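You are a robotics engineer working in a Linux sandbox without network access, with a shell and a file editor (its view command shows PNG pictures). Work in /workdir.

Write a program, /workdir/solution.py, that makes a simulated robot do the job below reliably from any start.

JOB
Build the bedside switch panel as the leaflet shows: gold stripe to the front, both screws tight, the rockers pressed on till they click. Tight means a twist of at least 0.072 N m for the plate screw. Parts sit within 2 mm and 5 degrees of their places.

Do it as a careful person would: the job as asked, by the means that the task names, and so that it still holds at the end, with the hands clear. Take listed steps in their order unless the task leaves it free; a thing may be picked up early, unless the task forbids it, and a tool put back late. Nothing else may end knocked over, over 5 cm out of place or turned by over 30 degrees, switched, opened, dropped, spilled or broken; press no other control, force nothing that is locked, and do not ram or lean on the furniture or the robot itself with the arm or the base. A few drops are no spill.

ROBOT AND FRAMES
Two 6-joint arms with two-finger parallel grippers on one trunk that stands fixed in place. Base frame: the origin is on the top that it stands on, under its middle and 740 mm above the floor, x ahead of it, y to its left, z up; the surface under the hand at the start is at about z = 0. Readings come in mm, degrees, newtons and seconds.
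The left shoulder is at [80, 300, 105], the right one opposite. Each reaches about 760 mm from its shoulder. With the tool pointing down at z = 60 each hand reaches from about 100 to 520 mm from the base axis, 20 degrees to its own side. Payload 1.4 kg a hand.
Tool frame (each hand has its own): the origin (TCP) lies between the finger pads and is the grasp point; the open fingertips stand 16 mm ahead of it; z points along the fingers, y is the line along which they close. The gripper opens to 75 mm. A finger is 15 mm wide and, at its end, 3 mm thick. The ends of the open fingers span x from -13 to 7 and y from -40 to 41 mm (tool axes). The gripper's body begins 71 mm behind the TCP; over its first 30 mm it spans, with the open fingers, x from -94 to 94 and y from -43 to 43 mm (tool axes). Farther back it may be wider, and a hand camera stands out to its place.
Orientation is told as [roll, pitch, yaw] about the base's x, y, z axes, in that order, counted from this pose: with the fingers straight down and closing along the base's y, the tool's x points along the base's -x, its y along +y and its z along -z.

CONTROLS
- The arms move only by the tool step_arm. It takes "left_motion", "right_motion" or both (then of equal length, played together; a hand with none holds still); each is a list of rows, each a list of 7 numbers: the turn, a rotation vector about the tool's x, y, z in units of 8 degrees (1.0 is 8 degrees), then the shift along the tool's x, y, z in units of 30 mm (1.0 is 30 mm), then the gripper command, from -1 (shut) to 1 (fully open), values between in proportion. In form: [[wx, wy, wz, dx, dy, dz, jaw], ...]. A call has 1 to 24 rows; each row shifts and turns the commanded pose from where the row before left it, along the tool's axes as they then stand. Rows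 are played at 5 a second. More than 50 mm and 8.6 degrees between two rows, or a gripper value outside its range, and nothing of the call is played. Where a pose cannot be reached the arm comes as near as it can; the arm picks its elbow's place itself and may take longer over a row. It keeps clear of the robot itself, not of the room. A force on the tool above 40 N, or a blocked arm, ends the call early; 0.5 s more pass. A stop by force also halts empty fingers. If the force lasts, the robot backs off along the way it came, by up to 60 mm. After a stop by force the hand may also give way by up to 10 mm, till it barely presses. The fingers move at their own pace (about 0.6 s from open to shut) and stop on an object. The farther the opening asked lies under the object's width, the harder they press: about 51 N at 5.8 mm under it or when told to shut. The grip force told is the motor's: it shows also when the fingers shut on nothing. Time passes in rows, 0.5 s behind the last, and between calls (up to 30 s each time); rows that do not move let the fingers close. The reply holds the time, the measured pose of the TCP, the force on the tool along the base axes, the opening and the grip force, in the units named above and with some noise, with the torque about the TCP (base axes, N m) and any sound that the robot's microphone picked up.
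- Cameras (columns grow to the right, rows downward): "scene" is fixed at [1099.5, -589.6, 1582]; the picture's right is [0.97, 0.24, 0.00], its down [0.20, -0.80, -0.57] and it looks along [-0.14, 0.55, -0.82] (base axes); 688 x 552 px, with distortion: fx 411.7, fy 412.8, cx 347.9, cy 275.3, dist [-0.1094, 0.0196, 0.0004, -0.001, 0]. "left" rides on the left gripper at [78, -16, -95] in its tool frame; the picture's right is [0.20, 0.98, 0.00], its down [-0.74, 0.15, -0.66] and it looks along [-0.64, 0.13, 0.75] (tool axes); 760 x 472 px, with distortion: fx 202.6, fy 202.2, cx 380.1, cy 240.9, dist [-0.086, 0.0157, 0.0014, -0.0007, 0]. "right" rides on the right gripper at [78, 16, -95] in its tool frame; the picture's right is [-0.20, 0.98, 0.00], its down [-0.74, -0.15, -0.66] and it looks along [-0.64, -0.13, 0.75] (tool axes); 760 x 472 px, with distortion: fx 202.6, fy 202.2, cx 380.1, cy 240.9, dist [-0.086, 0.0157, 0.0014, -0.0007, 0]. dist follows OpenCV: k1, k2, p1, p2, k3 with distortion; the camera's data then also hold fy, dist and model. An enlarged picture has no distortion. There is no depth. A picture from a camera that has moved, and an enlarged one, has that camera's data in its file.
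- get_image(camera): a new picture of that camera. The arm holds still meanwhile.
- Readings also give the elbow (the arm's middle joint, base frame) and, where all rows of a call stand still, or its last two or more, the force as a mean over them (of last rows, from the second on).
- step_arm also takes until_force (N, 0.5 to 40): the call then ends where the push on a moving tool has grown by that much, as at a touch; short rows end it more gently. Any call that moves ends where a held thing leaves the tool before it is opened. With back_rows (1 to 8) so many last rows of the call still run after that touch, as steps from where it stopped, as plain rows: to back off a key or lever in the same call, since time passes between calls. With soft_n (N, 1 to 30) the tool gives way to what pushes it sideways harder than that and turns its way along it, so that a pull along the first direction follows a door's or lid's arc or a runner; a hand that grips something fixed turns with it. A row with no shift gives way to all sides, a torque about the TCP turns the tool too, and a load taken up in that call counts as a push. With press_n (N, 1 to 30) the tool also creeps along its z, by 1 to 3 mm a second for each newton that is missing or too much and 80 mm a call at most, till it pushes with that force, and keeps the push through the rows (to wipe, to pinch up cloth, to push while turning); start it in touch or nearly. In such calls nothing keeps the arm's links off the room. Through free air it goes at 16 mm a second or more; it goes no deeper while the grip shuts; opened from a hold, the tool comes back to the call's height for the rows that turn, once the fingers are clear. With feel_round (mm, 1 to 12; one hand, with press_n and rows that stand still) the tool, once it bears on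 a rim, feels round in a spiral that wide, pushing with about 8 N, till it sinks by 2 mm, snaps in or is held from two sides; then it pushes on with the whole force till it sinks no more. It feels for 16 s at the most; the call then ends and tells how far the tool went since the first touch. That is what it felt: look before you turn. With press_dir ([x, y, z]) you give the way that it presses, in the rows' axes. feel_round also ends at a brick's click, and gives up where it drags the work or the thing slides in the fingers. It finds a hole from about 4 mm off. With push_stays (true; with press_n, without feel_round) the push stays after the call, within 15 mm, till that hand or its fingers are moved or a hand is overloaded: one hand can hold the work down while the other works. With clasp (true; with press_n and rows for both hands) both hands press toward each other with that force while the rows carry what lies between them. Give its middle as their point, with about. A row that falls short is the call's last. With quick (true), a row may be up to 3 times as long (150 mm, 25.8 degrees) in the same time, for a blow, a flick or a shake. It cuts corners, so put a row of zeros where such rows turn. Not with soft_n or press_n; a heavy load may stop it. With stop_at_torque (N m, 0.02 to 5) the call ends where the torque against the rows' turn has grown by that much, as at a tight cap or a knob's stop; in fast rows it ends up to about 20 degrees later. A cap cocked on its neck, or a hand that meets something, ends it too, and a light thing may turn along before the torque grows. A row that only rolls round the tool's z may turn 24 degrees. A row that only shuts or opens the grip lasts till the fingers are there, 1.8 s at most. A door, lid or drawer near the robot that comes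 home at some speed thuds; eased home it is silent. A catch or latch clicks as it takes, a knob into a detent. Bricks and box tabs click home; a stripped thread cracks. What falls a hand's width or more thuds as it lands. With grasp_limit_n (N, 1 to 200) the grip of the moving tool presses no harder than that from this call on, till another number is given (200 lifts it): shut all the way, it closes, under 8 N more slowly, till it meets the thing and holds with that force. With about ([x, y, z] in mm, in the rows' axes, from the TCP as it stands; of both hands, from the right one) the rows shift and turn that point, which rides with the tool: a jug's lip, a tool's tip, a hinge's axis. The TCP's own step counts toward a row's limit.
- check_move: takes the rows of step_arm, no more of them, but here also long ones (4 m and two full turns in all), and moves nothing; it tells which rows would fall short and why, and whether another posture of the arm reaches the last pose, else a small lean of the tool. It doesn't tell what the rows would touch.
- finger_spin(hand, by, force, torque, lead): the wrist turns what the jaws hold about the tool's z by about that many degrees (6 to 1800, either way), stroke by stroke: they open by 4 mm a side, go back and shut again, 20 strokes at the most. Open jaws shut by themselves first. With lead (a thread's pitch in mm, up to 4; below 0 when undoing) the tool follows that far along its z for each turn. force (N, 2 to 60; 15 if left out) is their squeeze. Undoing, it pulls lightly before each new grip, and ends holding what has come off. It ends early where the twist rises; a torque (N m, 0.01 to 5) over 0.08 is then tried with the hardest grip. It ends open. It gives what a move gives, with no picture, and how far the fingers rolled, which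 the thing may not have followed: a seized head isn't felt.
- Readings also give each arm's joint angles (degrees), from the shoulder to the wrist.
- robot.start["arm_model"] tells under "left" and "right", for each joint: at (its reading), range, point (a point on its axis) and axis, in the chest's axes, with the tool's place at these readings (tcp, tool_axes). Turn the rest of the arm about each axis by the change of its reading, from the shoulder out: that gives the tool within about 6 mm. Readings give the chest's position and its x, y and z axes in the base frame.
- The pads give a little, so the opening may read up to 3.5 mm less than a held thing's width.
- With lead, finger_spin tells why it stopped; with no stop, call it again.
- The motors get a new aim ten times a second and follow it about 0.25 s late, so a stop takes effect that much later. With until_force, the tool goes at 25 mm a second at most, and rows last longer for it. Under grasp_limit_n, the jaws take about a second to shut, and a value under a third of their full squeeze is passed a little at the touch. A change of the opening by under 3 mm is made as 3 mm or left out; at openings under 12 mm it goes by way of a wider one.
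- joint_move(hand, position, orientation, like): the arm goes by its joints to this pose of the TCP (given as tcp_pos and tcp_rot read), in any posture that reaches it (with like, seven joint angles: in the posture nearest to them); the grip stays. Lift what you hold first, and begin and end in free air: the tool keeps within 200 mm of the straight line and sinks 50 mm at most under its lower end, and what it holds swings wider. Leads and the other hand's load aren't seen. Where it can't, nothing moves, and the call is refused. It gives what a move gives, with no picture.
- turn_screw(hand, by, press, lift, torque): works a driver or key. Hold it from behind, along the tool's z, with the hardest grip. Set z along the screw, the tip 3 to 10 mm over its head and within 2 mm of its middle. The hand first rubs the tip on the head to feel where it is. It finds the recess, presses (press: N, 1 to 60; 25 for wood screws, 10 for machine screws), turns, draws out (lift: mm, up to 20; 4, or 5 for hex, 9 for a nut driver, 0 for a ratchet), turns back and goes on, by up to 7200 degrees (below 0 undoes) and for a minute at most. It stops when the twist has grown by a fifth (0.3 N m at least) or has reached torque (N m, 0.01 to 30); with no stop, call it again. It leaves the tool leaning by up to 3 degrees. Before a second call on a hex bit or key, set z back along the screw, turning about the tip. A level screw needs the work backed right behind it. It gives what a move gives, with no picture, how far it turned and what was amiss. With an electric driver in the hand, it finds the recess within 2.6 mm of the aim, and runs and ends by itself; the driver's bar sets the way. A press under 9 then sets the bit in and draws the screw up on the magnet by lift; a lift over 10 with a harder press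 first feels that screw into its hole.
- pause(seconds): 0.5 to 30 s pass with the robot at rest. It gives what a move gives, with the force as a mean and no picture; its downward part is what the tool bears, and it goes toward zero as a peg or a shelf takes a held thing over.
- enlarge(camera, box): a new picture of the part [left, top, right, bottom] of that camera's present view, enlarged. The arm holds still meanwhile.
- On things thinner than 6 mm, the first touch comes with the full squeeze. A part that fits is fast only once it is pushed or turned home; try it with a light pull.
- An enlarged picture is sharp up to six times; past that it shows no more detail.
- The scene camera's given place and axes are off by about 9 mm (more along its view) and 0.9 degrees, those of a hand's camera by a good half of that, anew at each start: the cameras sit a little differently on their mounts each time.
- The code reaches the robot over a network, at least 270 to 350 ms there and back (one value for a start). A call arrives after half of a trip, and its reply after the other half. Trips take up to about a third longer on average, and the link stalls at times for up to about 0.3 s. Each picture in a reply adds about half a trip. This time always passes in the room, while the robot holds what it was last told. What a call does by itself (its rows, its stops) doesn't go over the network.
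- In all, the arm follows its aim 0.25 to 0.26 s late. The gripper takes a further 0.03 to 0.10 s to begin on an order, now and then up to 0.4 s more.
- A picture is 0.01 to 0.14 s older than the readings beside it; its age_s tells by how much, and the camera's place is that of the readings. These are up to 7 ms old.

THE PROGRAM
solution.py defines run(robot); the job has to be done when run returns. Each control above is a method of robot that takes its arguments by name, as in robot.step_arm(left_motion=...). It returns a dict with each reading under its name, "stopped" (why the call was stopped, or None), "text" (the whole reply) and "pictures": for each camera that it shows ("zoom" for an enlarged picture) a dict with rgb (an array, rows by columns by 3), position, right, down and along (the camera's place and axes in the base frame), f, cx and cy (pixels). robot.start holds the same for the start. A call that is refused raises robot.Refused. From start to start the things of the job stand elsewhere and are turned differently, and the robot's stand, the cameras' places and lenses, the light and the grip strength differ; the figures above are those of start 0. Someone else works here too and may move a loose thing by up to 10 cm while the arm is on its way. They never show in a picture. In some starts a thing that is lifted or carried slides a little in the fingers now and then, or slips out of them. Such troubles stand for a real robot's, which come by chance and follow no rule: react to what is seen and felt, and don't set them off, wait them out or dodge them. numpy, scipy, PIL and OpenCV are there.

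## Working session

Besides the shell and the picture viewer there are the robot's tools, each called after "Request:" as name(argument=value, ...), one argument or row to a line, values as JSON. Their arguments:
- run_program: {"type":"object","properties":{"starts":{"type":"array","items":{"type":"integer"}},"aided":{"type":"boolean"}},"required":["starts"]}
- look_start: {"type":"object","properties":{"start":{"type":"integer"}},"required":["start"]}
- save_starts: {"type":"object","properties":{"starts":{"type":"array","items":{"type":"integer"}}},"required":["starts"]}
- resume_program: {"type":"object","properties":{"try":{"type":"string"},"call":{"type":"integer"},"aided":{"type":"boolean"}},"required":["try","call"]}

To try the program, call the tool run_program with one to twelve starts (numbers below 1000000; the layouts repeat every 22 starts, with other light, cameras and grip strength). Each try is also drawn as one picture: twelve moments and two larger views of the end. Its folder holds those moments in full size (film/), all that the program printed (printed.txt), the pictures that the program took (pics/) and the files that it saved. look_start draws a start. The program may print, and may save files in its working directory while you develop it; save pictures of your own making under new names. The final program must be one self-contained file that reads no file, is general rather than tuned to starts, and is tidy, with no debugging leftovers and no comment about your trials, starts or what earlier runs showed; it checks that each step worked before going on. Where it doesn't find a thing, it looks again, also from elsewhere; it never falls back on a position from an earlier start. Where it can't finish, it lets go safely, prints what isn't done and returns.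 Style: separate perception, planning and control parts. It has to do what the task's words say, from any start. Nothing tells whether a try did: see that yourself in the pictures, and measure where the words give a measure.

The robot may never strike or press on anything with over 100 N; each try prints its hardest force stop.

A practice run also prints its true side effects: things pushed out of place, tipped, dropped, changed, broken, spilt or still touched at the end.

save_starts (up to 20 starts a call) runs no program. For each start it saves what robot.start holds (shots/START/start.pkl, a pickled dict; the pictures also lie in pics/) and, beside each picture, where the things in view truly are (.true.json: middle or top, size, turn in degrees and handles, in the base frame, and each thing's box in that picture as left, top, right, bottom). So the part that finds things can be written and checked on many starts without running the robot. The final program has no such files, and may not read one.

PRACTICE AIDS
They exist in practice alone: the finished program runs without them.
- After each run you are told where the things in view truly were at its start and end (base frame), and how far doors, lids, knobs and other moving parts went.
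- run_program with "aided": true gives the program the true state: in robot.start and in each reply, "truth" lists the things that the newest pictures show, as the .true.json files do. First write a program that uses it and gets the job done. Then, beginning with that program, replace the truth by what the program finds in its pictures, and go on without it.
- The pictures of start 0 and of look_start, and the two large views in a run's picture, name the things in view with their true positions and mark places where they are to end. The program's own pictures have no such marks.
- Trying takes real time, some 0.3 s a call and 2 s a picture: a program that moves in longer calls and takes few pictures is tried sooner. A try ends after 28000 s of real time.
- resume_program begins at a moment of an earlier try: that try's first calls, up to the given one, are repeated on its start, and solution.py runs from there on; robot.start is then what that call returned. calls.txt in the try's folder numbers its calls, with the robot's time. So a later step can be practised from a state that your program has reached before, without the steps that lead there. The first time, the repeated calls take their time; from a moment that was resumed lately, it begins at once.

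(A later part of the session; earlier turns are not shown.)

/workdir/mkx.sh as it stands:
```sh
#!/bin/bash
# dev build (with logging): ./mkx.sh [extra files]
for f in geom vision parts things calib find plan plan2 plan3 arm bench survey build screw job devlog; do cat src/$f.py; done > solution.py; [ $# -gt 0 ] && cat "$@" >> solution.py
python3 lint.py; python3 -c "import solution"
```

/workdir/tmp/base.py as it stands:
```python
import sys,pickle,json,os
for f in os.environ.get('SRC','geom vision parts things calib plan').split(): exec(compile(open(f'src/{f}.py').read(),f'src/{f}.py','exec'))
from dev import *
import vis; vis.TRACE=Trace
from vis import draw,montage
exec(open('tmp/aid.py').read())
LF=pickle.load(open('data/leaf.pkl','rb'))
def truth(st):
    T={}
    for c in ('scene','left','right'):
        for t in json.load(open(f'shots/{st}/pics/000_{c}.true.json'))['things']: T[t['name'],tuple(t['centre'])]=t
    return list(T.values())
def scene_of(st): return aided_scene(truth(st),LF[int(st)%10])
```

```bash
cd /workdir; cat src/build.py src/job.py src/devlog.py
```

```text
# ======================================================================================
# Control: taking the parts up and fitting them
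# ======================================================================================


class Builder(Surveyor):
    """Fits every part but the screws."""

    NUDGES, PRESSES = (4, 8), (7, 11, 15, 18, 21, 24, 27, 30, 34, 38, 43, 48)

    def __init__(self, robot):
        super().__init__(robot)
        self.failed = []

    @staticmethod
    def close_up(arm, kind, *points):
        return arm.look(None if kind in (GRID, COVER) else np.vstack(points))

    def sight(self, arm, thing):
        """Where a loose thing lies as the arm's camera sees it from here."""
        kind = thing.kind
        for shift in (5, 12):
            shot = self.close_up(arm, kind, apply(thing.pose, kind.corners_out(shift + 2, shift + 2, 2)))
            fit = spot(arm.calibration, shot, kind.shape, thing.pose, shift, shift)
            self.robot.note('sight', kind=kind.name, guess=thing.pose, fit=fit.pose, support=fit.support, amount=fit.amount, camera=shot.camera, tool=arm.tool, width=arm.width) #dev
            if fit.support > 0.28 + shift / 200 and fit.amount > 25:
                break
        else:
            raise Trouble(f"the {kind.name} is not where it was")
        seen = inv(shot.camera) @ fit.pose
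        if thing.pose[2, 3] in (0, TRAY_FLOOR, BATTENS):
            arm.survey.add(object(), thing.pose[2, 3], shot, fit)
            arm.survey.adjust()
        T = arm.aim(shot).camera @ seen
        thing.pose = level_pose(T, thing.pose[2, 3])
        return level_pose(T, T[2, 3])

    def in_hand(self, arm, thing, held, shot, shift, margin):
        """The held thing's pose in the tool's frame; a new fit has to beat the known one by `margin`."""
        shape, tool = thing.kind.shape, shot.camera @ inv(arm.calibration.lens)
        best = refine(shape, tool @ held, shot.pictures, PINNED)
        for reach, lead in ((shift, margin), (7, 0.08)):
            fit = spot_held(shot, shape, tool, held, reach)
            best = fit if fit.support > best.support + lead and fit.amount > 20 else best
            if best.support > 0.5:
                break
        self.robot.note('held', kind=thing.kind.name, guess=tool @ held, fit=best.pose, support=best.support, amount=best.amount, camera=shot.camera, tool=tool, width=arm.width) #dev
        if best.support < 0.27 or not arm.holding:
            raise Trouble(f"the {thing.kind.name} is not in the hand")
        held = inv(tool) @ best.pose
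        arm.carry(thing.kind, held)
        return held

    def pick(self, arm, thing, grip):
        """Take a thing up and return its pose in the tool's frame."""
        kind, rise = thing.kind, 0.0
        self.use(arm).opening = Handling(self.scene, arm, thing).opening(grip, thing.pose) or min(grip.width + 7, 75)
        arm.travel(arm.over(thing.pose @ grip.pose, 30), self.scene.obstacles())
        for attempt in range(3):
            T = self.sight(arm, thing)
            arm.land(shifted(T @ grip.pose, rise * Z), arm.over(T @ grip.pose, 12), TIP, (2.0, 1.0))
            opening = arm.opening
            arm.fingers(0)
            if abs(arm.width - grip.width + 1.5) < 3.5:
                break
            self.robot.note('misgrip', width=arm.width, wanted=grip.width) #dev
            rise += 1.5 * (arm.width > grip.width)
            arm.release(max(opening, arm.width + 6))
        else:
            raise Trouble(f"the {kind.name} was not gripped")
        held = grip.squared(inv(arm.tool) @ T)
        arm.take(thing)
        arm.glide(arm.over(arm.tool, 35), 12)
        return self.in_hand(arm, thing, held, self.close_up(arm, kind, apply(arm.tool @ held, kind.corners_out(5, 5, 3))), 3.0, -1)

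    def set_down(self, arm, thing, held, T):
        arm.travel(arm.over(T @ inv(held), 25), self.scene.obstacles(thing))
        held = self.in_hand(arm, thing, held, arm.look(apply(arm.tool @ held, thing.kind.corners_out(5, 5, 3))), 1.0, 0.05)
        arm.glide(shifted(T @ inv(held), -1.5 * Z), 8)
        thing.pose = level_pose(arm.tool @ held, T[2, 3])
        arm.release(arm.width + 13)

    def empty_hand(self, arm):
        """Put what the hand holds back where it was taken from, or lower it where it is, and lift the fingers clear."""
        if arm.holding:
            thing, origin, _ = arm.taken
            self.scene.give = Scene.GIVES[-1]
            obstacles = self.scene.obstacles(thing)
            try:
                arm.glide(arm.over(arm.tool, 25))
                arm.travel(arm.over(origin, 25), obstacles)
                arm.glide(origin, 8)
            except Trouble:
                for _ in range(5):
                    arm.glide(shifted(arm.tool, -max(arm.room(arm.q, obstacles, arm.width), 0) * Z))
        arm.release(max(arm.width + 10, 16))

    def aim_at(self, arm, thing, held, seat, box, shift):
        """From over the seat: the box's pose as the camera sees it, and the thing's pose in the hand."""
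        kind = thing.kind
        mouth = kind.corners_out(14, 10, 0) * (1, 1, 0) + kind.entry * Z
        shot = self.close_up(arm, kind, apply(box @ seat, mouth), apply(arm.tool @ held, kind.corners))
        held = self.in_hand(arm, thing, held, shot, 1.0, 0.05)
        shape = Shape().add(self.scene.assembly_shape(), inv(seat))
        fit = spot(arm.calibration, shot, shape, box @ seat, shift, 1.0, [(kind.shape, arm.tool @ held)])
        self.robot.note('seat', kind=kind.name, guess=box @ seat, fit=fit.pose, support=fit.support, amount=fit.amount, camera=shot.camera, tool=arm.tool, width=arm.width, held=held, seat=seat, inside=[(t.kind.name, t.seat) for t in self.scene.things if t.seat is not None]) #dev
        if fit.support < 0.34:
            raise Trouble("the box is not where it was")
        return fit.pose @ inv(seat), held

    def insert(self, arm, placing, held):
        """Lower a held thing into its seat, one corner first; returns the box's pose as the arm sees it."""
        thing, kind, seat, box = placing.thing, placing.thing.kind, placing.seat, self.scene.box

        def over(height, side=np.zeros(3)):
            return shifted(box @ seat @ kind.dipped(side @ seat[:3, :3]) @ inv(held), height * Z)

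        def offset():
            return apply(inv(box), (arm.tool @ held)[:3, 3]) - seat[:3, 3]

        first = np.array([-1.0, 1.0, 0]) * (kind.plug is not None)
        arm.travel(arm.over(over(kind.entry, first), 18), self.scene.obstacles(thing))
        box, held = self.aim_at(arm, thing, held, seat, box, 6)
        for attempt in range(8):
            side = first * (1, (-1) ** (attempt // 2), 0)
            arm.land(over(kind.entry + 4, side), arm.over(over(kind.entry + 4, side), 10), held[:3, 3], (1.5, 2.0))
            box, held = self.aim_at(arm, thing, held, seat, box, 1.5)
            short, point, snaps = Handling(self.scene, arm, thing).short(seat @ inv(held), arm.width), held[:3, 3], arm.snaps
            log = [offset()] #dev
            arm.glide(over(kind.entry - 2, side), 4)
            log.append(offset()) #dev
            if side.any():
                way = box[:3, :3] @ (side * ((-1.6, -2.0, 0) if kind.hollow else (2.5, 3.2, 0)))
                arm.bear([-2 * Z, -3 * Z, -Z], point)
                arm.bear([0.6 * way - 2 * Z, way - 2 * Z, way - 2 * Z, way - 4 * Z, 0.6 * way - 4 * Z, 0.2 * way - 3 * Z], point)
            log.append(offset()) #dev
            arm.glide(over(short - 1), 3, (-2 * Z, point))
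            log.append(offset()) #dev
            if offset()[2] > short + 1.5:
                arm.bear([-4 * Z, -6 * Z, -6 * Z, -3 * Z], point)
            arm.bear([-Z, 0 * Z], point)
            log.append(offset()) #dev
            limit = 2.9 if kind is ROCKER else max(short + 2.5, kind.entry - min(4.5, 0.6 * kind.entry))
            if kind is ROCKER and offset()[2] < limit:
                self.press(arm, point, self.PRESSES, snaps)
                log.append(offset()) #dev
            self.robot.note('insert', kind=kind.name, log=np.array(log), short=short) #dev
            if offset()[2] < limit + 5 * (arm.snaps > snaps):
                return box
        raise Trouble(f"the {kind.name} does not go in")

    def press(self, arm, point, forces, snaps):
        """Press down with a point of the tool, harder and harder, till more snaps than these have been heard."""
        borne = 0
        for force in forces:
            if arm.snaps > snaps:
                break
            borne = force * arm.bear([(1.5 - force) * Z] + [-force * Z] * 3, point)
            if not borne:
                break
        self.robot.note('press', force=borne, snapped=arm.snaps > snaps, read=arm.force) #dev
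        if borne:
            arm.bear([-borne * share * Z for share in (0.6, 0.3, 0.1, 0)], point)

    def poke(self, arm, placing, T, snaps):
        """Press on the middle of a thing that stands at T, with shut fingers."""
        kind, R = placing.thing.kind, (T @ placing.grip.pose)[:3, :3]
        heights = SHUT_FINGERS @ R[2]
        point = SHUT_FINGERS[heights < heights.min() + 0.5].mean(0)
        touch = pose(apply(T, kind.high[2] * Z) - R @ point, R)
        arm.glide(arm.over(touch, 14))
        arm.fingers(0)
        arm.land(shifted(touch, 3 * Z), arm.over(touch, 12), point, (1.5, 1.5))
        arm.glide(shifted(touch, -2 * Z), 3)
        self.press(arm, point, self.PRESSES if kind is ROCKER else self.NUDGES, snaps)
        arm.glide(arm.over(touch, 20))
        arm.fingers(placing.grip.width + 8)
        arm.glide(arm.over(T @ placing.grip.pose, 30))

    def inspect(self, arm, thing, seat):
        """A fitted thing's pose in its seat's frame, and the seat's pose as the arm sees it."""
        kind, rest = thing.kind, Shape().add(self.scene.assembly_shape(thing), inv(thing.seat))
        for attempt in range(3):
            region = apply(seat, kind.corners_out(14, 10, 2))
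            if attempt:
                self.face(arm, region, (150, 190, 240), skip=10 * (attempt - 1))
            shot = self.close_up(arm, kind, region)
            fit, frame = spot_seated(arm.calibration, shot, kind.shape, rest, seat)
            self.robot.note('check', kind=kind.name, guess=frame, fit=frame @ fit.pose, support=fit.support, amount=fit.amount, camera=shot.camera, tool=arm.tool, width=arm.width) #dev
            if fit.support > 0.36 - 0.04 * attempt and fit.amount > 20:
                self.scene.box = level_pose(frame @ inv(thing.seat), 0)
                return fit.pose, frame
        self.scene.things.remove(thing)
        raise Trouble(f"the {kind.name} is not to be seen in its place")

    def settled(self, arm, placing, seat, snaps):
        """Whether a thing that was let go is home, if need be after a press; if not, it counts as loose again."""
        thing = placing.thing
        for attempt in range(3):
            seen, seat = self.inspect(arm, thing, seat)
            if arm.snaps > snaps if thing.kind is ROCKER else seen[2, 3] < 1.8 + 0.3 * attempt:
                return True
            if thing.kind in (GRID, COVER) or attempt == 2:
                break
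            self.poke(arm, placing, seat @ seen, snaps)
        thing.pose, thing.seat = level_pose(seat @ seen, (seat @ seen)[2, 3]), None
        return False

    def fetch(self, arm, kind, seat):
        """Choose a thing of this kind and take it up as its seat needs; returns the placing and the thing's pose in the hand."""
        for thing in self.scene.loose(kind):
            if not thing.front_known:
                thing.pose, thing.front_known = self.turned_right(arm, kind, thing.pose), True
        placing = best_placing(self.scene, arm, kind, seat, self.failed)
        if placing is None:
            raise Trouble(f"no {kind.name} is found within reach")
        self.robot.note('choice', kind=kind.name, cost=placing.cost, grip=(placing.grip.turn, placing.grip.lean, placing.grip.centre, placing.short), first=placing.first and (placing.first.turn, placing.first.lean), staging=placing.staging, give=self.scene.give) #dev
        if placing.first:
            self.set_down(arm, placing.thing, self.pick(arm, placing.thing, placing.first), placing.staging)
        return placing, self.pick(arm, placing.thing, placing.grip)

    def fit_part(self, arm, kind, seat):
        placing, held = self.fetch(arm, kind, seat)
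        self.failed.append(placing.grip)
        for attempt in range(3):
            if attempt:
                held = self.pick(arm, placing.thing, placing.grip)
            snaps = arm.snaps
            box = self.insert(arm, placing, held)
            placing.thing.seat = placing.seat
            arm.release(placing.grip.width + (4 if placing.short else 8))
            if self.settled(arm, placing, box @ placing.seat, snaps):
                self.failed.clear()
                return
        raise Trouble(f"the {kind.name} does not go home")


# ======================================================================================
# The job
# ======================================================================================

# Stations for the box: its yaw, and its gap (with the play allowed) to two of the yard's fences.
BESIDE_RIGHT = 0, {1: (7, 6), 2: (14, 10)}
BESIDE_LEFT = 0, {0: (12, 9), 2: (20, 14)}
CROSSWISE = 90, {2: (26, 12), 1: (30, 15)}

# The leaflet's steps: the kind of part, which of its seats, the arm and the station.
STEPS = [(TERMINAL, 0, "right", BESIDE_RIGHT), (GRID, 0, "right", BESIDE_RIGHT),
         *((SWITCH, slot, "left", BESIDE_LEFT) for slot in range(5)),
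         (JACK, 0, "left", BESIDE_LEFT), (SOCKET, 0, "left", BESIDE_LEFT), (COVER, 0, "right", CROSSWISE),
         (SCREW, 1, "left", CROSSWISE), (SCREW, 0, "left", BESIDE_LEFT),
         *((ROCKER, slot, "left", BESIDE_LEFT) for slot in range(4, -1, -1))]


class Job(Finisher):
    """Takes the steps in their order, and looks at the table afresh where one fails."""

    ATTEMPTS = 6
    ELBOW_ROOM = {"right": 24, "left": -18}  # the y at which the leaflet is out of that arm's way

    def __init__(self, robot):
        super().__init__(robot)
        self.todo, self.station, self.worker = list(STEPS), None, None

    def attempt(self, kind, seat, arm, station, again):
        for side in self.arms:
            if side.leant or side is arm and (again or not self.complete(arm, [kind])):
                self.look_round(side)
        if again or station is not self.station:
            self.see_box(arm if again else self.active, 10, 4)
        in_the_way = (self.leaflets[arm.side][1, 3] - self.ELBOW_ROOM[arm.side]) * arm.kinematics.sign > 11
        if in_the_way and (arm is not self.worker or again == 2):
            if self.station not in (None, station) and not self.scene.holds(COVER):
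                self.drag(Station(self.yard, *station))
            self.slide_leaflet(arm, self.ELBOW_ROOM[arm.side])
        self.move_box(station, 2.2 if station is self.station and not again else max(1 - 0.15 * again, 0.6))
        self.station, self.worker = station, arm
        if self.active is not arm:
            self.see_box(self.use(arm), 10, 4)
        if kind is SCREW:
            self.fit_screw(arm, seat)
        else:
            self.fit_part(arm, kind, seat)

    def take_step(self, kind, index, side, station):
        for again in range(self.ATTEMPTS):
            try:
                self.attempt(kind, kind.seats[index], getattr(self, side), station, again)
                print(f"{kind.name[:2]}{self.robot.n}", end=" ") #dev
                return
            except (*MISHAPS, self.robot.Refused) as trouble:
                where(trouble) #dev
                print(self.robot.n, end=" ") #dev
                print(f"{kind.name}: {trouble}")
                self.empty_hand(self.active)
        raise Trouble(f"the {kind.name} could not be fitted")

    def work(self):
        self.get_bearings()
        while self.todo:
            self.take_step(*self.todo[0])
            self.todo.pop(0)

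    def put_leaflet_back(self):
        for attempt in range(3):
            if self.homes and np.linalg.norm((self.leaflets["left"] - self.homes["left"])[:2, 3]) > 24:
                self.slide_leaflet(self.left, self.homes["left"][1, 3])

    def stand_back(self):
        if self.active is not None:
            self.empty_hand(self.active)
            self.park(self.active)


def run(robot):
    robot = Rec(robot) #dev
    job = Job(robot)
    for part in (job.work, job.put_leaflet_back, job.stand_back):
        try:
            part()
        except (*MISHAPS, robot.Refused) as trouble:
            where(trouble) #dev
            print(f"Stopped: {trouble}.")
    left = [f"{kind.name} {index + 1}" if len(kind.seats) > 1 else kind.name for kind, index, _, _ in job.todo]
    print(f"Not done: {', '.join(left)}." if left else "The panel is built.")

import pickle as _pickle, os as _os
class Rec:
    """dev: wraps the robot and records all replies"""
    def __init__(self, robot):
        self._r = robot; self.start = robot.start; self.Refused = robot.Refused; self.n = 0
        self._f = open('rec.pkl', 'wb'); self._save('start', {}, robot.start)
    def _save(self, name, kw, r):
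        d = dict(r)
        if d.get('pictures'):
            d['pictures'] = {c: {k: (cv2.imencode('.png', v, [cv2.IMWRITE_PNG_COMPRESSION, 1])[1] if k == 'rgb' else v) for k, v in p.items()} for c, p in d['pictures'].items()}
        _pickle.dump((self.n, name, kw, d, time.time()), self._f); self._f.flush()
    def note(self, what, /, **kw):
        _pickle.dump((self.n, 'note:' + what, kw, {}, time.time()), self._f); self._f.flush()
    def __getattr__(self, name):
        def call(**kw):
            self.n += 1
            r = self._last = getattr(self._r, name)(**kw)
            self._save(name, kw, r)
            return r
        return call
class _P(_pickle.Pickler):
    def persistent_id(self,o):
        if isinstance(o,Rec): return ('robot',)
        if isinstance(o,Kind): return ('kind',[k for k,v in globals().items() if v is o and k.isupper()][0])
        if isinstance(o,Grip):
            for k,v in globals().items():
                if isinstance(v,Kind) and k.isupper() and o in v.grips: return ('grip',k,v.grips.index(o))
        if isinstance(o,type) and globals().get(o.__name__) is o: return ('class',o.__name__)
def checkpoint(robot,*state):
    with open(f'ck_{robot.n}.pkl','wb') as f: _P(f).dump(state)
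def restore(robot,data):
    import io
    class U(_pickle.Unpickler):
        def persistent_load(self,p):
            return robot if p[0]=='robot' else globals()[p[1]].grips[p[2]] if p[0]=='grip' else globals()[p[1]]
    return U(io.BytesIO(data)).load()

def where(e):
    import traceback
    if not isinstance(e,Trouble): print('BUG',repr(e)[:200],[(f.name,f.lineno) for f in traceback.extract_tb(e.__traceback__)[-4:]])
```

```bash
cd /workdir; cat src/find.py; cat tmp/s22.py; cat tmp/s23.py
```

```text
# ======================================================================================
# Perception: finding the things on the table
# ======================================================================================

# For each kind: a hue (red and blue against green, as logarithms) and the x's, y's and z at which it shows.
RED, BLUE, WHITE, ORANGE, GREEN, WOOD = (0.55, -0.17), (-0.28, 0.3), (0.02, -0.09), (0.46, -0.52), (-0.28, -0.38), (0.3, -0.42)
PAINT = {SWITCH: (RED, (0,), (-3, 0, 3), 30.5), JACK: (BLUE, both(5), both(15), MODULE_TOP),
         SOCKET: (WHITE, both(5), both(12), MODULE_TOP), ROCKER: (WHITE, both(4), (-12, 0, 12), 11),
         TERMINAL: (ORANGE, (-15, -5, 5, 15), both(5), 20), GRID: (GREEN, (-110, -50, 50, 110), both(25), 5),
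         COVER: (WHITE, (-110, -50, 50, 110), both(31), 8), BLOCK: (WOOD, (-8, 0, 8), both(4), BLOCK_TOP),
         DRIVER: (RED, (-8, 0, 8), (-8, 0, 8), 100)}


def off_hue(colours, hue):
    colours = colours + 4
    return np.linalg.norm(np.clip(np.log(colours[..., ::2] / colours[..., 1:2]), -0.55, 0.55) - hue, axis=-1)


def off_colour(kind, T, pics):
    """How far the hue of a thing at T lies from that of its kind."""
    hue, xs, ys, z = PAINT[kind]
    points = apply(T, [(x, y, z) for x in xs for y in ys])
    colours = [pic.read(pic.project(points)) for pic in pics if pic.clear(points).all()]
    return off_hue(np.median(np.vstack(colours), 0), hue) if colours else 1.0


def upper_edges(shape, spacing):
    """Points, directions (radians) and weights along the level edges of a shape that show from above."""
    e = shape.edges[(shape.edges[:, 8] > 0.9) & (shape.edges[:, 2] == shape.edges[:, 5])]
    way = e[:, 3:6] - e[:, 0:3]
    length = np.linalg.norm(way, axis=1)
    count = np.ceil(length / spacing).astype(int)
    index = np.repeat(np.arange(len(e)), count)
    fraction = np.concatenate([(np.arange(n) + 0.5) / n for n in count])
    points = e[index, 0:3] + fraction[:, None] * way[index]
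    shown = ~shape.hides(points + 0.3 * Z, 1e4 * Z)
    weights = (e[:, 13] * length / count)[index][shown]
    return points[shown], np.arctan2(way[:, 1], way[:, 0])[index][shown], weights / weights.sum()


def evidence(pics, points, blur, hue):
    """At an array of points, as a mean over the pictures: edge strength along 12 level directions, then a hue's presence."""
    total, amount = np.full((13, *points.shape[:2]), 0.005), 0.05
    for pic in pics:
        uv = pic.project(points)
        dx, dy = pic.project(points + X) - uv, pic.project(points + Y) - uv
        weight = pic.open_view(points) * np.minimum(np.abs(dx[..., 0] * dy[..., 1] - dx[..., 1] * dy[..., 0]), 1)
        shrink, maps = pic.edge_maps(max(2, round(0.75 * blur)))
        u, v = (np.clip((uv[..., i] + 0.5) / shrink + 1, 0, maps.shape[2 - i] - 1).astype(int) for i in (0, 1))
        for k, a in enumerate(np.arange(12) * np.pi / 12):
            along = np.cos(a) * dx + np.sin(a) * dy
            total[k] += weight * maps[np.round(np.arctan2(along[..., 0], -along[..., 1]) * 12 / np.pi).astype(int) % 12, v, u]
        total[12] += weight * np.exp(-(off_hue(pic.read(uv), hue) / 0.3) ** 2)
        amount = amount + weight
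    return (total / amount).astype(np.float32)


def scan(shape, pics, area, level, blur, count, paint=(WHITE, (), (), 0)):
    """The flat poses within an area (x and y ranges) at which a shape's upper edges and paint best meet the pictures."""
    points, directions, weights = upper_edges(shape, 3 * blur)
    painted = np.array([(x, y, paint[3]) for x in paint[1] for y in paint[2]]).reshape(-1, 3)
    points, weights = np.vstack([points, painted]), np.r_[weights, np.full(len(painted), 0.3) / max(len(painted), 1)]
    radius = np.linalg.norm(points[:, :2], axis=1).max()
    rim = int(radius / blur) + 2
    xs, ys = (np.arange(min(span) - rim * blur, max(span) + rim * blur, blur) for span in area)
    cells = np.stack(np.meshgrid(xs, ys, 0.0, indexing="ij"), -1)[:, :, 0]
    heights = np.round(points[:, 2] / blur) * blur
    plans = {h: evidence(pics, cells + (level + h) * Z, blur, paint[0]) for h in set(heights)}
    size, yaws = np.array(cells.shape[:2]) - 2 * rim, np.arange(-90, 90, np.degrees(1.1 * blur / radius))
    scores = np.zeros((len(yaws), *size), np.float32)
    for score, yaw in zip(scores, yaws):
        places = np.round((points @ rot("z", yaw).T)[:, :2] / blur).astype(int) + rim
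        layers = np.r_[np.round((directions + np.radians(yaw)) * 12 / np.pi) % 12, [12] * len(painted)].astype(int)
        for (i, j), layer, h, weight in zip(places, layers, heights, weights):
            score += weight * plans[h][layer, i:i + size[0], j:j + size[1]]
    best = scores.max(0)
    peaks = np.argwhere(best == ndimage.maximum_filter(best, 5))
    peaks = peaks[np.argsort(-best[tuple(peaks.T)])[:count]]
    return [flat_pose(xs[i + rim], ys[j + rim], level, yaws[scores[:, i, j].argmax()]) for i, j in peaks]


def overlap(a, b):
    """Whether two things stand in one another's place."""
    return any((np.abs(apply(inv(one.pose), other.pose[:3, 3])[:2]) < one.kind.high[:2] + other.kind.high[:2].min() - 4).all()
               for one, other in ((a, b), (b, a)))


def search(kind, count, pics, area, scene, known):
    """Up to `count` loose things of a kind in an area, clear of the known ones; their front may be either side."""
    rise, blur = (BATTENS / TRAY_FLOOR, 4) if kind in (GRID, COVER) else (1, 2)
    offsets, fits = lattice(x=(blur + 1, 1.5), y=(blur + 1, 1.5), yaw=(12 / blur, 6 / blur)), []
    for T in scan(kind.shape, pics, area, rise * TRAY_FLOOR, blur, 3 * count + 3, PAINT[kind]):
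        T[2, 3] = rise * scene.level_at(T[:3, 3])
        taken = scene.behind_leaflet(T[:3, 3]) or any(overlap(Thing(kind, T), other) for other in known)
        if not taken and off_colour(kind, T, pics) < 0.35:
            fit = locate(kind.shape, T, pics, offsets, 1.5, [4, 4, 1, 0.2, 0.2, 6], tries=1)
            merit = fit.support - 1.5 * max(off_colour(kind, fit.pose, pics) - 0.15, 0)
            MERITS.append((kind, merit, fit, off_colour(kind, fit.pose, pics))) #dev
            if merit > 0.36 and fit.amount > 10:
                fits.append((merit, Thing(kind, flat_pose(*fit.pose[:2, 3], T[2, 3], yaw_of(fit.pose)))))
    found = []
    for _, thing in sorted(fits, key=lambda item: -item[0]):
        if len(found) < count and not any(overlap(thing, other) for other in found):
            found.append(thing)
    return found


def facing(shape, T, pics):
    """Above 0 if the pictures show a lopsided shape turned as at T, below 0 if they show it turned half round."""
    marks, doubt = shape.lopsided(), [1, 1, 1, 0.2, 0.2, 0.5]
    one, other = (support_at(marks, refine(shape, T @ pose(R=rot("z", turn)), pics, doubt).pose, pics) for turn in (0, 180))
    return one - other
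MERITS = [] #dev
exec(open('tmp/s21.py').read().split("if __name__")[0])
def sw(held,a):
    head=pose(apply(held,(SHANK+2)*Z));return head@pose(R=rot('y',a))@inv(head)@held
# reference: items whose guess was never falsely swung
ok=[];bad=False
for d in D:
    if d['first']: bad=False
    if not bad: ok.append(d)
    if np.abs(difference(d['fit'],d['guess'])[3:]).max()>2: bad=True
print(len(ok))
END=Shape().rod(0,0,(0.8,5),2.48).circle((0,0,0),2.48,-Z,1,0.5,weight=1.5)
GHOST=Shape().rod(0,0,(-5.5,-1.5),2.48);GHOST.solids=[]
class S: pass
if __name__=='__main__':
  for d in ok[::2]:
    p=picture(d);tool=d['tool'];held=inv(tool)@d['guess']
    firm=locate(SCREW.shape,tool@held,[p],lattice(x=(2,.5),y=(2,.5)),.5,[2,2,.03,.05,.05,.05])
    row=[];r2=[]
    for a in range(-18,19,3):
        f=refine(SCREW.shape,tool@sw(inv(tool)@firm.pose,a),[p],[.3,.3,.1,.7,.7,.05])
        row.append(f.amount*(f.support-.35)/firm.amount);r2.append(support_at(END,f.pose,[p])-support_at(GHOST,f.pose,[p]))
    print(d['run'][9:],d['n'],f'{firm.support:.2f}',' '.join(f'{100*v:3.0f}' for v in row),'|',' '.join(f'{100*v:3.0f}' for v in r2))
exec(open('tmp/s22.py').read().split("if __name__")[0])
import time
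ims=[];out={a:[] for a in (0,-12,-5,5,12)};t0=time.time()
for d in ok:
    p=picture(d);tool=d['tool'];held=inv(tool)@d['guess'];s=S();s.pictures=[p]
    f0=spot_held_screw(s,tool,held);v=twist(inv(held)@inv(tool)@f0.pose);w=(inv(tool)@f0.pose-held)[:3,3]
    if d['first'] or len(ims)<0: ims.append(crop(d,[(f0.pose,(0,255,0))]))
    sg=np.linalg.norm(v[3:])
    if sg>1.5: print(d['run'][9:],d['n'],w.round(1),sg.round(1),round(f0.support,2))
    for a in (-12,-5,5,12):
        f=spot_held_screw(s,tool,sw(inv(tool)@f0.pose,a));out[a].append(np.linalg.norm((f.pose-f0.pose)[:3,3]))
for a in (-12,-5,5,12): print(a,np.percentile(out[a],[50,80,90,100]).round(1))
print((time.time()-t0)/len(ok)/5);sheet(ims,10)
```

```bash
cd /workdir; grep -n "def spot_held_screw" -A32 src/*.py | cut -d- -f3- | head -60; grep -n "def screw_end_shape" -A10 src/*.py | cut -d- -f3-; sed -i '1s/.*/exec(open("tmp\/s22.py").read().split("\\nif __name__")[0])/' tmp/s23.py; ./mkx.sh; time ./py tmp/s23.py
```

```text
src/calib.py:166:def spot_held_screw(shot, tool, held):
    """Fit a screw whose head is between the fingers. How far it has swung round the pads shows by where its shank ends."""
    pics, end, beyond = shot.pictures, screw_end_shape(), Shape().rod(0, 0, (-5.5, -1.5), 2.48)
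    firm = locate(SCREW.shape, tool @ held, pics, lattice(x=(2, 0.5), y=(2, 0.5)), 0.5, [2, 2, 0.03, 0.05, 0.05, 0.05])
    head = pose(apply(firm.pose, (SHANK + 2) * Z), tool[:3, :3])
    swung = [refine(SCREW.shape, head @ pose(R=rot("y", angle)) @ inv(head) @ firm.pose, pics, [0.3, 0.3, 0.1, 0.7, 0.7, 0.05])
             for angle in range(-24, 25, 2)]

    def merit(fit):
        swing = np.linalg.norm(difference(fit.pose, firm.pose)[3:])
        return support_at(end, fit.pose, pics) - support_at(beyond, fit.pose, pics) - min(0.025 * swing, 0.14)

    return max([firm] + swung, key=merit)
src/parts.py:92:def screw_end_shape(length=5):
    return Shape().rod(0, 0, (1, length), 2.48).circle((0, 0, 0), 2.48, -Z, 1, 0.5, weight=1.5)


def screw_shape():
    s = screw_end_shape(SHANK - 1).rod(0, 0, (SHANK + 0.3, SCREW_LENGTH - 1.2), HEAD, weight=2)
    return s.circle((0, 0, SHANK), HEAD, -Z, 1).circle((0, 0, SCREW_LENGTH), HEAD, Z, 1, fillet=1.35, count=24)


def block_shape():
    s = Shape().block((-36, 36), (-11, 11), (0, BLOCK_TOP), fillet=0.6, corner=2, foot=0.4)
used once: ['__getattr__', '_os', 'checkpoint', 'heapq', 'least_squares', 'on_level', 'persistent_id', 'persistent_load', 'restore', 'tilt_of']
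57
45 810 [ 1.8  0.5 -0.1] 3.9 0.71
45 835 [ 0.8 -0.1 -0. ] 2.1 0.71
45 857 [ 0.1  0.1 -0. ] 2.0 0.74
47 1459 [ 1.   1.4 -0. ] 2.0 0.61
48 559 [ 1.   0.4 -0.1] 1.7 0.74
51 453 [ 0.7 -1.5 -0.2] 4.0 0.45
53 697 [ 1.1  0.6 -0. ] 1.9 0.75
53 705 [ 0.6  0.1 -0. ] 1.9 0.77
-12 [ 0.2  4.9  9.9 11.7]
-5 [ 0.2  0.3  0.3 10.4]
5 [0.2 0.4 0.4 2.1]
12 [0.2 0.4 0.7 4.9]
0.474210588555587
real	2m16.199s
user	2m12.114s
sys	0m0.787s
```

View /workdir/tmp/m1.png

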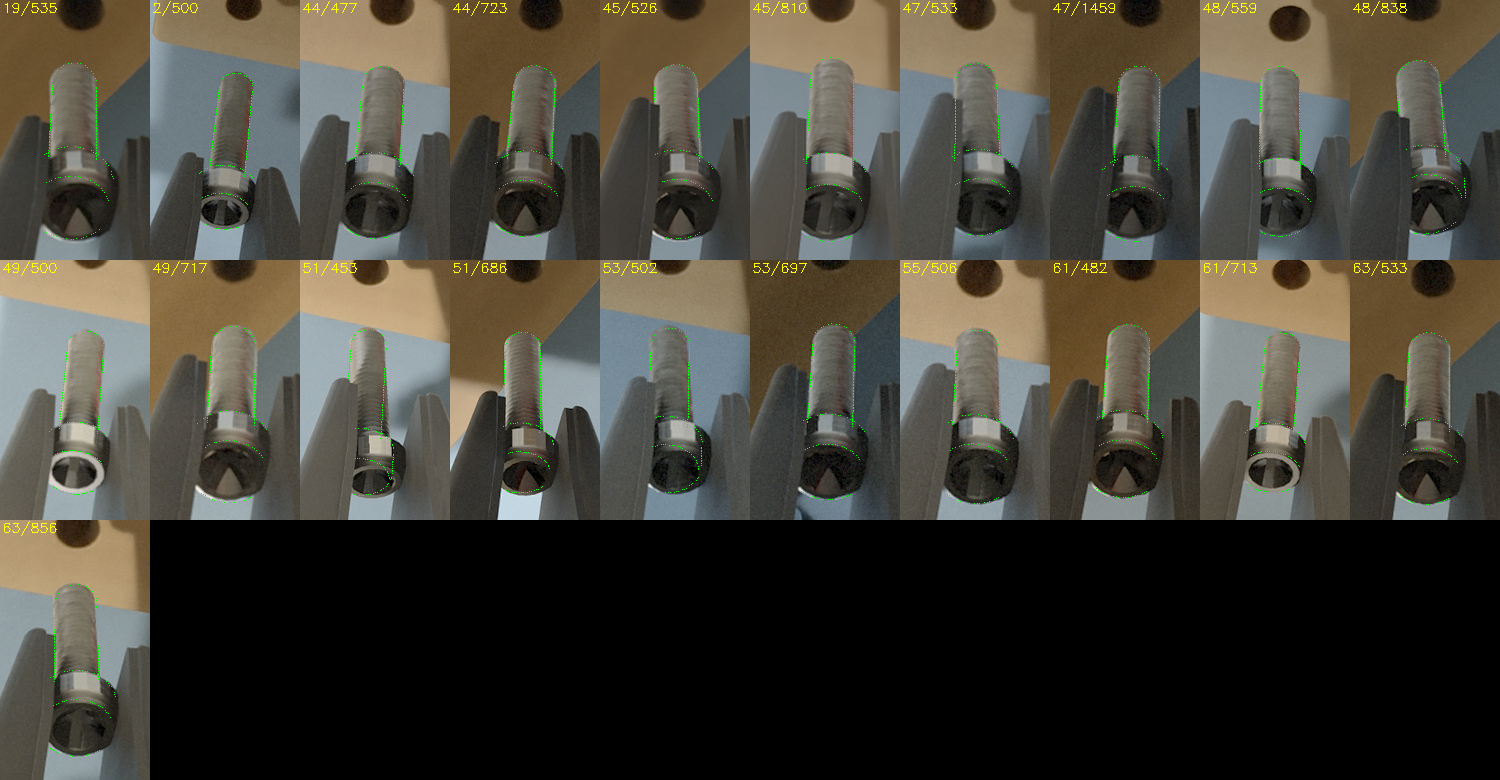

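```bash
cd /workdir; ./py tmp/a1.py 035_start47 600 1460 push,box,msg | cut -c1-170 | head -120
```

```text
646 box  -4.4 3.4 -0.1 0.6 0.5 -0.4 | 0.63 589
652 push before=(386.4 3.6 0.0 87.8) after=(432.4 -7.2 0.0 65.9) side=left length=92.00 give=-5
654 box  6.4 5.7 0.9 0.5 0.1 -3.0 | 0.72 561
659 push before=(438.9 -1.7 0.0 62.7) after=(459.7 -15.2 0.0 51.3) side=left length=48.00 give=-5
661 box  3.2 -1.3 -0.5 0.4 0.2 -1.2 | 0.73 448
666 push before=(463.5 -17.1 0.0 50.0) after=(477.2 -30.5 0.0 41.1) side=left length=37.00 give=-5
668 box  6.9 2.7 0.2 0.3 0.5 -1.0 | 0.68 354
676 push before=(484.5 -28.1 0.0 40.2) after=(456.9 11.8 0.0 29.0) side=right length=60.00 give=-5
678 box  -1.3 5.5 -0.2 0.1 0.0 -9.5 | 0.70 329
685 push before=(455.7 17.2 0.0 19.5) after=(447.4 46.0 0.0 12.6) side=right length=37.00 give=-5
687 box  0.7 -6.6 0.3 0.3 -0.1 -1.8 | 0.72 475
694 push before=(447.9 39.0 0.0 10.8) after=(444.7 61.4 0.0 5.5) side=right length=28.00 give=-5
696 box  0.5 -5.7 0.2 0.2 -0.1 -1.5 | 0.71 488
705 push before=(445.2 55.4 0.0 4.1) after=(450.4 24.0 0.0 14.9) side=left length=48.00 give=-5
707 box  -4.1 4.3 0.1 0.0 0.1 -0.6 | 0.66 437
716 push before=(446.4 28.2 0.0 14.4) after=(442.1 52.5 0.0 6.1) side=right length=37.00 give=-5
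718 box  1.9 -2.3 1.0 0.2 -0.0 -0.5 | 0.76 432
725 push before=(443.6 49.8 0.0 5.6) after=(442.5 79.8 0.0 -1.3) side=right length=37.00 give=-5
727 box  -0.8 -3.2 0.7 0.2 -0.0 -1.6 | 0.72 481
734 push before=(441.6 76.3 0.0 -2.9) after=(442.2 84.1 0.0 -6.5) side=right length=15.00 give=-2
736 box  -1.1 1.7 0.1 0.1 -0.0 -0.9 | 0.72 477
744 push before=(441.1 85.6 0.0 -7.4) after=(442.1 92.2 0.0 -9.6) side=right length=10.00 give=-5
746 box  1.2 -3.4 0.6 0.1 -0.3 0.3 | 0.79 376
753 push before=(442.9 88.6 0.0 -9.2) after=(443.8 94.1 0.0 -10.0) side=right length=6.00 give=0
755 box  -1.1 -6.2 0.2 -0.1 -0.2 0.6 | 0.76 478
762 push before=(442.6 87.8 0.0 -9.2) after=(441.0 68.8 0.0 -0.4) side=left length=37.00 give=-5
764 box  -6.2 -2.6 0.3 0.1 0.1 0.8 | 0.68 500
771 push before=(434.8 66.1 0.0 0.4) after=(435.0 60.9 0.0 2.8) side=left length=10.00 give=-5
773 box  -0.9 1.5 0.6 0.2 0.1 -0.6 | 0.68 517
781 push before=(434.1 62.3 0.0 2.2) after=(434.1 79.3 0.0 -1.8) side=right length=21.00 give=-5
783 box  3.0 -2.1 0.5 0.3 -0.2 -2.0 | 0.79 476
792 push before=(436.7 76.7 0.0 -3.7) after=(436.6 73.6 0.0 -2.2) side=left length=6.00 give=-5
794 box  -3.1 2.4 0.3 0.1 0.2 -1.2 | 0.71 515
801 push before=(433.6 75.9 0.0 -3.4) after=(433.4 72.8 0.0 -1.9) side=left length=6.00 give=-5
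803 box  -0.3 2.8 0.6 0.2 0.3 -1.4 | 0.70 519
810 push before=(433.3 75.5 0.0 -3.3) after=(433.1 72.4 0.0 -1.9) side=left length=6.00 give=-5
812 box  0.7 3.1 0.5 0.1 0.2 -0.9 | 0.70 519
819 push before=(433.9 75.4 0.0 -2.7) after=(433.7 67.3 0.0 -0.9) side=left length=10.00 give=-5
821 box  -0.9 5.3 0.5 0.1 0.2 -0.9 | 0.70 506
830 push before=(432.9 72.6 0.0 -1.8) after=(433.0 76.6 0.0 -3.1) side=right length=6.00 give=-5
832 box  3.6 -2.7 0.2 0.1 -0.4 0.7 | 0.79 473
848 box  -3.3 -1.3 1.0 -0.1 0.1 -0.2 | 0.66 529
855 push before=(432.8 72.4 0.0 -2.4) after=(432.7 69.3 0.0 -0.9) side=left length=6.00 give=-5
857 box  0.2 3.6 0.2 0.2 0.1 -1.3 | 0.68 517
864 push before=(432.9 72.8 0.0 -2.2) after=(432.8 69.7 0.0 -0.7) side=left length=6.00 give=-5
866 box  -0.2 3.6 0.1 0.2 0.1 -1.4 | 0.69 504
873 push before=(432.7 73.2 0.0 -2.1) after=(432.6 70.1 0.0 -0.7) side=left length=6.00 give=-5
875 box  0.2 3.0 0.0 0.1 0.0 -1.4 | 0.68 511
882 push before=(432.8 72.9 0.0 -2.1) after=(432.8 69.8 0.0 -0.6) side=left length=6.00 give=-5
884 box  -0.1 3.0 -0.0 0.0 0.1 -1.4 | 0.69 502
891 push before=(432.7 72.8 0.0 -2.1) after=(432.7 69.7 0.0 -0.6) side=left length=6.00 give=-5
893 box  -0.3 2.9 0.1 0.1 0.0 -1.4 | 0.68 505
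900 push before=(432.4 72.5 0.0 -2.0) after=(432.3 69.4 0.0 -0.6) side=left length=6.00 give=-5
902 box  0.3 3.7 0.1 0.1 0.0 -1.3 | 0.68 507
909 push before=(432.6 73.0 0.0 -1.9) after=(432.6 69.9 0.0 -0.5) side=left length=6.00 give=-5
911 box  -0.2 3.1 0.0 0.1 0.0 -1.4 | 0.68 502
918 push before=(432.4 72.8 0.0 -1.9) after=(432.4 69.7 0.0 -0.5) side=left length=6.00 give=-5
920 box  0.2 3.1 0.1 0.1 0.1 -1.5 | 0.69 507
927 push before=(432.6 72.8 0.0 -1.9) after=(432.5 69.7 0.0 -0.5) side=left length=6.00 give=-5
929 box  0.3 3.4 0.1 0.1 0.1 -1.4 | 0.68 517
943 box  -0.5 -1.3 0.8 -0.0 -0.2 -0.1 | 0.65 520
950 push before=(432.1 71.7 0.0 -2.0) after=(432.0 68.6 0.0 -0.6) side=left length=6.00 give=-5
952 box  1.0 4.2 0.2 0.1 0.1 -1.2 | 0.69 507
961 push before=(433.1 72.7 0.0 -1.8) after=(433.3 76.7 0.0 -3.2) side=right length=6.00 give=-5
963 box  2.8 -3.5 -0.1 0.0 -0.3 1.0 | 0.78 474
972 push before=(435.7 73.1 0.0 -2.0) after=(435.7 70.0 0.0 -0.6) side=left length=6.00 give=-5
974 box  -3.1 2.8 -0.1 0.1 0.1 -1.4 | 0.68 514
981 push before=(432.7 72.7 0.0 -1.9) after=(432.6 69.6 0.0 -0.5) side=left length=6.00 give=-5
983 box  -0.1 2.0 0.3 0.0 0.2 -1.0 | 0.69 507
990 push before=(432.6 71.5 0.0 -1.5) after=(432.6 68.4 0.0 -0.1) side=left length=6.00 give=-5
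992 box  0.3 3.9 0.3 0.1 0.2 -1.2 | 0.68 505
999 push before=(433.0 72.2 0.0 -1.2) after=(432.9 69.1 0.0 0.2) side=left length=6.00 give=-5
1001 box  -0.1 2.4 0.2 0.1 0.1 -1.5 | 0.68 513
1008 push before=(432.9 71.5 0.0 -1.3) after=(432.8 67.5 0.0 0.1) side=left length=6.00 give=-5
1010 box  -0.2 2.8 0.4 0.0 0.1 -0.9 | 0.70 519
1020 push before=(432.7 70.3 0.0 -0.8) after=(433.0 78.4 0.0 -2.7) side=right length=10.00 give=-5
1022 box  2.6 -3.8 0.2 0.4 -0.3 0.3 | 0.79 479
1031 push before=(435.2 74.0 0.0 -2.2) after=(435.2 70.9 0.0 -0.7) side=left length=6.00 give=-5
1033 box  -3.4 0.8 0.3 0.1 0.2 -0.5 | 0.70 515
1047 box  0.2 -1.0 0.7 0.0 -0.1 -0.1 | 0.68 506
1054 push before=(431.9 70.7 0.0 -1.3) after=(431.8 67.6 0.0 0.2) side=left length=6.00 give=-5
1056 box  0.1 2.8 0.0 0.2 0.1 -0.5 | 0.70 505
1063 push before=(432.0 70.2 0.0 -0.3) after=(432.1 65.3 0.0 0.8) side=left length=6.00 give=-5
1065 box  -0.1 4.5 0.6 0.0 0.2 -1.0 | 0.70 520
1072 push before=(432.0 69.8 0.0 -0.2) after=(432.0 73.8 0.0 -1.5) side=right length=6.00 give=-5
1074 box  2.4 2.1 0.2 0.3 -0.2 -1.3 | 0.79 469
1083 push before=(434.1 75.3 0.0 -2.7) after=(434.1 64.5 0.0 2.3) side=left length=21.00 give=-5
1085 box  -3.2 0.9 0.2 0.2 0.1 -0.3 | 0.70 521
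1092 push before=(431.0 65.3 0.0 2.0) after=(430.9 69.3 0.0 0.7) side=right length=6.00 give=-5
1094 box  2.2 -1.9 0.6 0.2 -0.1 0.5 | 0.79 470
1101 push before=(432.8 67.0 0.0 1.2) after=(432.8 79.2 0.0 -1.6) side=right length=15.00 give=-5
1103 box  0.1 -3.0 -0.3 0.2 -0.3 -0.5 | 0.78 481
1110 push before=(432.7 75.9 0.0 -1.8) after=(432.6 72.8 0.0 -0.4) side=left length=6.00 give=-5
1112 box  -3.0 1.3 0.3 -0.1 0.1 -0.8 | 0.68 513
1117 push before=(429.6 74.2 0.0 -1.2) after=(429.6 71.1 0.0 0.2) side=left length=6.00 give=-5
1119 box  -0.2 1.8 0.1 0.1 0.1 -0.9 | 0.68 508
1126 push before=(429.5 72.8 0.0 -0.6) after=(429.5 66.9 0.0 -0.3) side=left length=6.00 give=-5
1128 box  -0.0 5.8 0.7 -0.0 0.1 -0.3 | 0.67 513
1142 box  0.4 -0.8 0.8 0.0 0.0 -0.2 | 0.67 517
1151 push before=(429.8 72.0 0.0 -0.7) after=(429.9 76.0 0.0 -2.1) side=right length=6.00 give=-5
1153 box  2.9 -2.2 0.2 0.1 -0.3 1.1 | 0.79 470
1162 push before=(432.4 73.5 0.0 -0.8) after=(432.4 70.4 0.0 0.7) side=left length=6.00 give=-5
1164 box  -2.9 2.1 0.1 0.0 0.1 -1.1 | 0.68 514
1171 push before=(429.6 72.5 0.0 -0.4) after=(429.6 67.6 0.0 0.7) side=left length=6.00 give=-5
1173 box  0.1 5.1 0.1 0.2 0.1 -0.9 | 0.69 508
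1180 push before=(429.9 72.5 0.0 -0.2) after=(429.9 69.4 0.0 1.2) side=left length=6.00 give=-5
1182 box  -0.3 2.9 0.2 0.2 0.1 -1.5 | 0.69 518
1191 push before=(429.7 72.2 0.0 -0.2) after=(429.7 76.2 0.0 -1.6) side=right length=6.00 give=-5
1193 box  2.2 -0.5 -0.2 0.1 -0.3 -0.2 | 0.78 474
1202 push before=(431.7 75.3 0.0 -1.7) after=(431.6 67.2 0.0 0.2) side=left length=10.00 give=-5
1204 box  -2.8 5.5 0.1 0.1 0.2 -0.9 | 0.69 514
1211 push before=(428.9 72.6 0.0 -0.7) after=(428.9 69.5 0.0 0.8) side=left length=6.00 give=-5
1213 box  -0.5 1.9 0.1 0.2 0.2 -0.7 | 0.70 510
1220 push before=(428.5 71.2 0.0 0.1) after=(428.5 65.3 0.0 -0.3) side=left length=6.00 give=-5
1222 box  0.9 5.9 0.8 0.0 0.1 0.4 | 0.70 516
1231 push before=(429.5 71.3 0.0 0.2) after=(429.5 75.3 0.0 -1.2) side=right length=6.00 give=-5
1233 box  1.8 -0.3 -0.1 0.1 -0.3 -0.2 | 0.77 474
1240 push before=(431.0 74.8 0.0 -1.2) after=(431.0 66.7 0.0 0.7) side=left length=10.00 give=-5
1242 box  -1.6 -3.8 0.3 0.2 -0.0 2.7 | 0.68 511
1248 push before=(429.4 62.7 0.0 3.3) after=(444.8 -10.0 0.0 20.5) side=left length=92.00 give=-5
```

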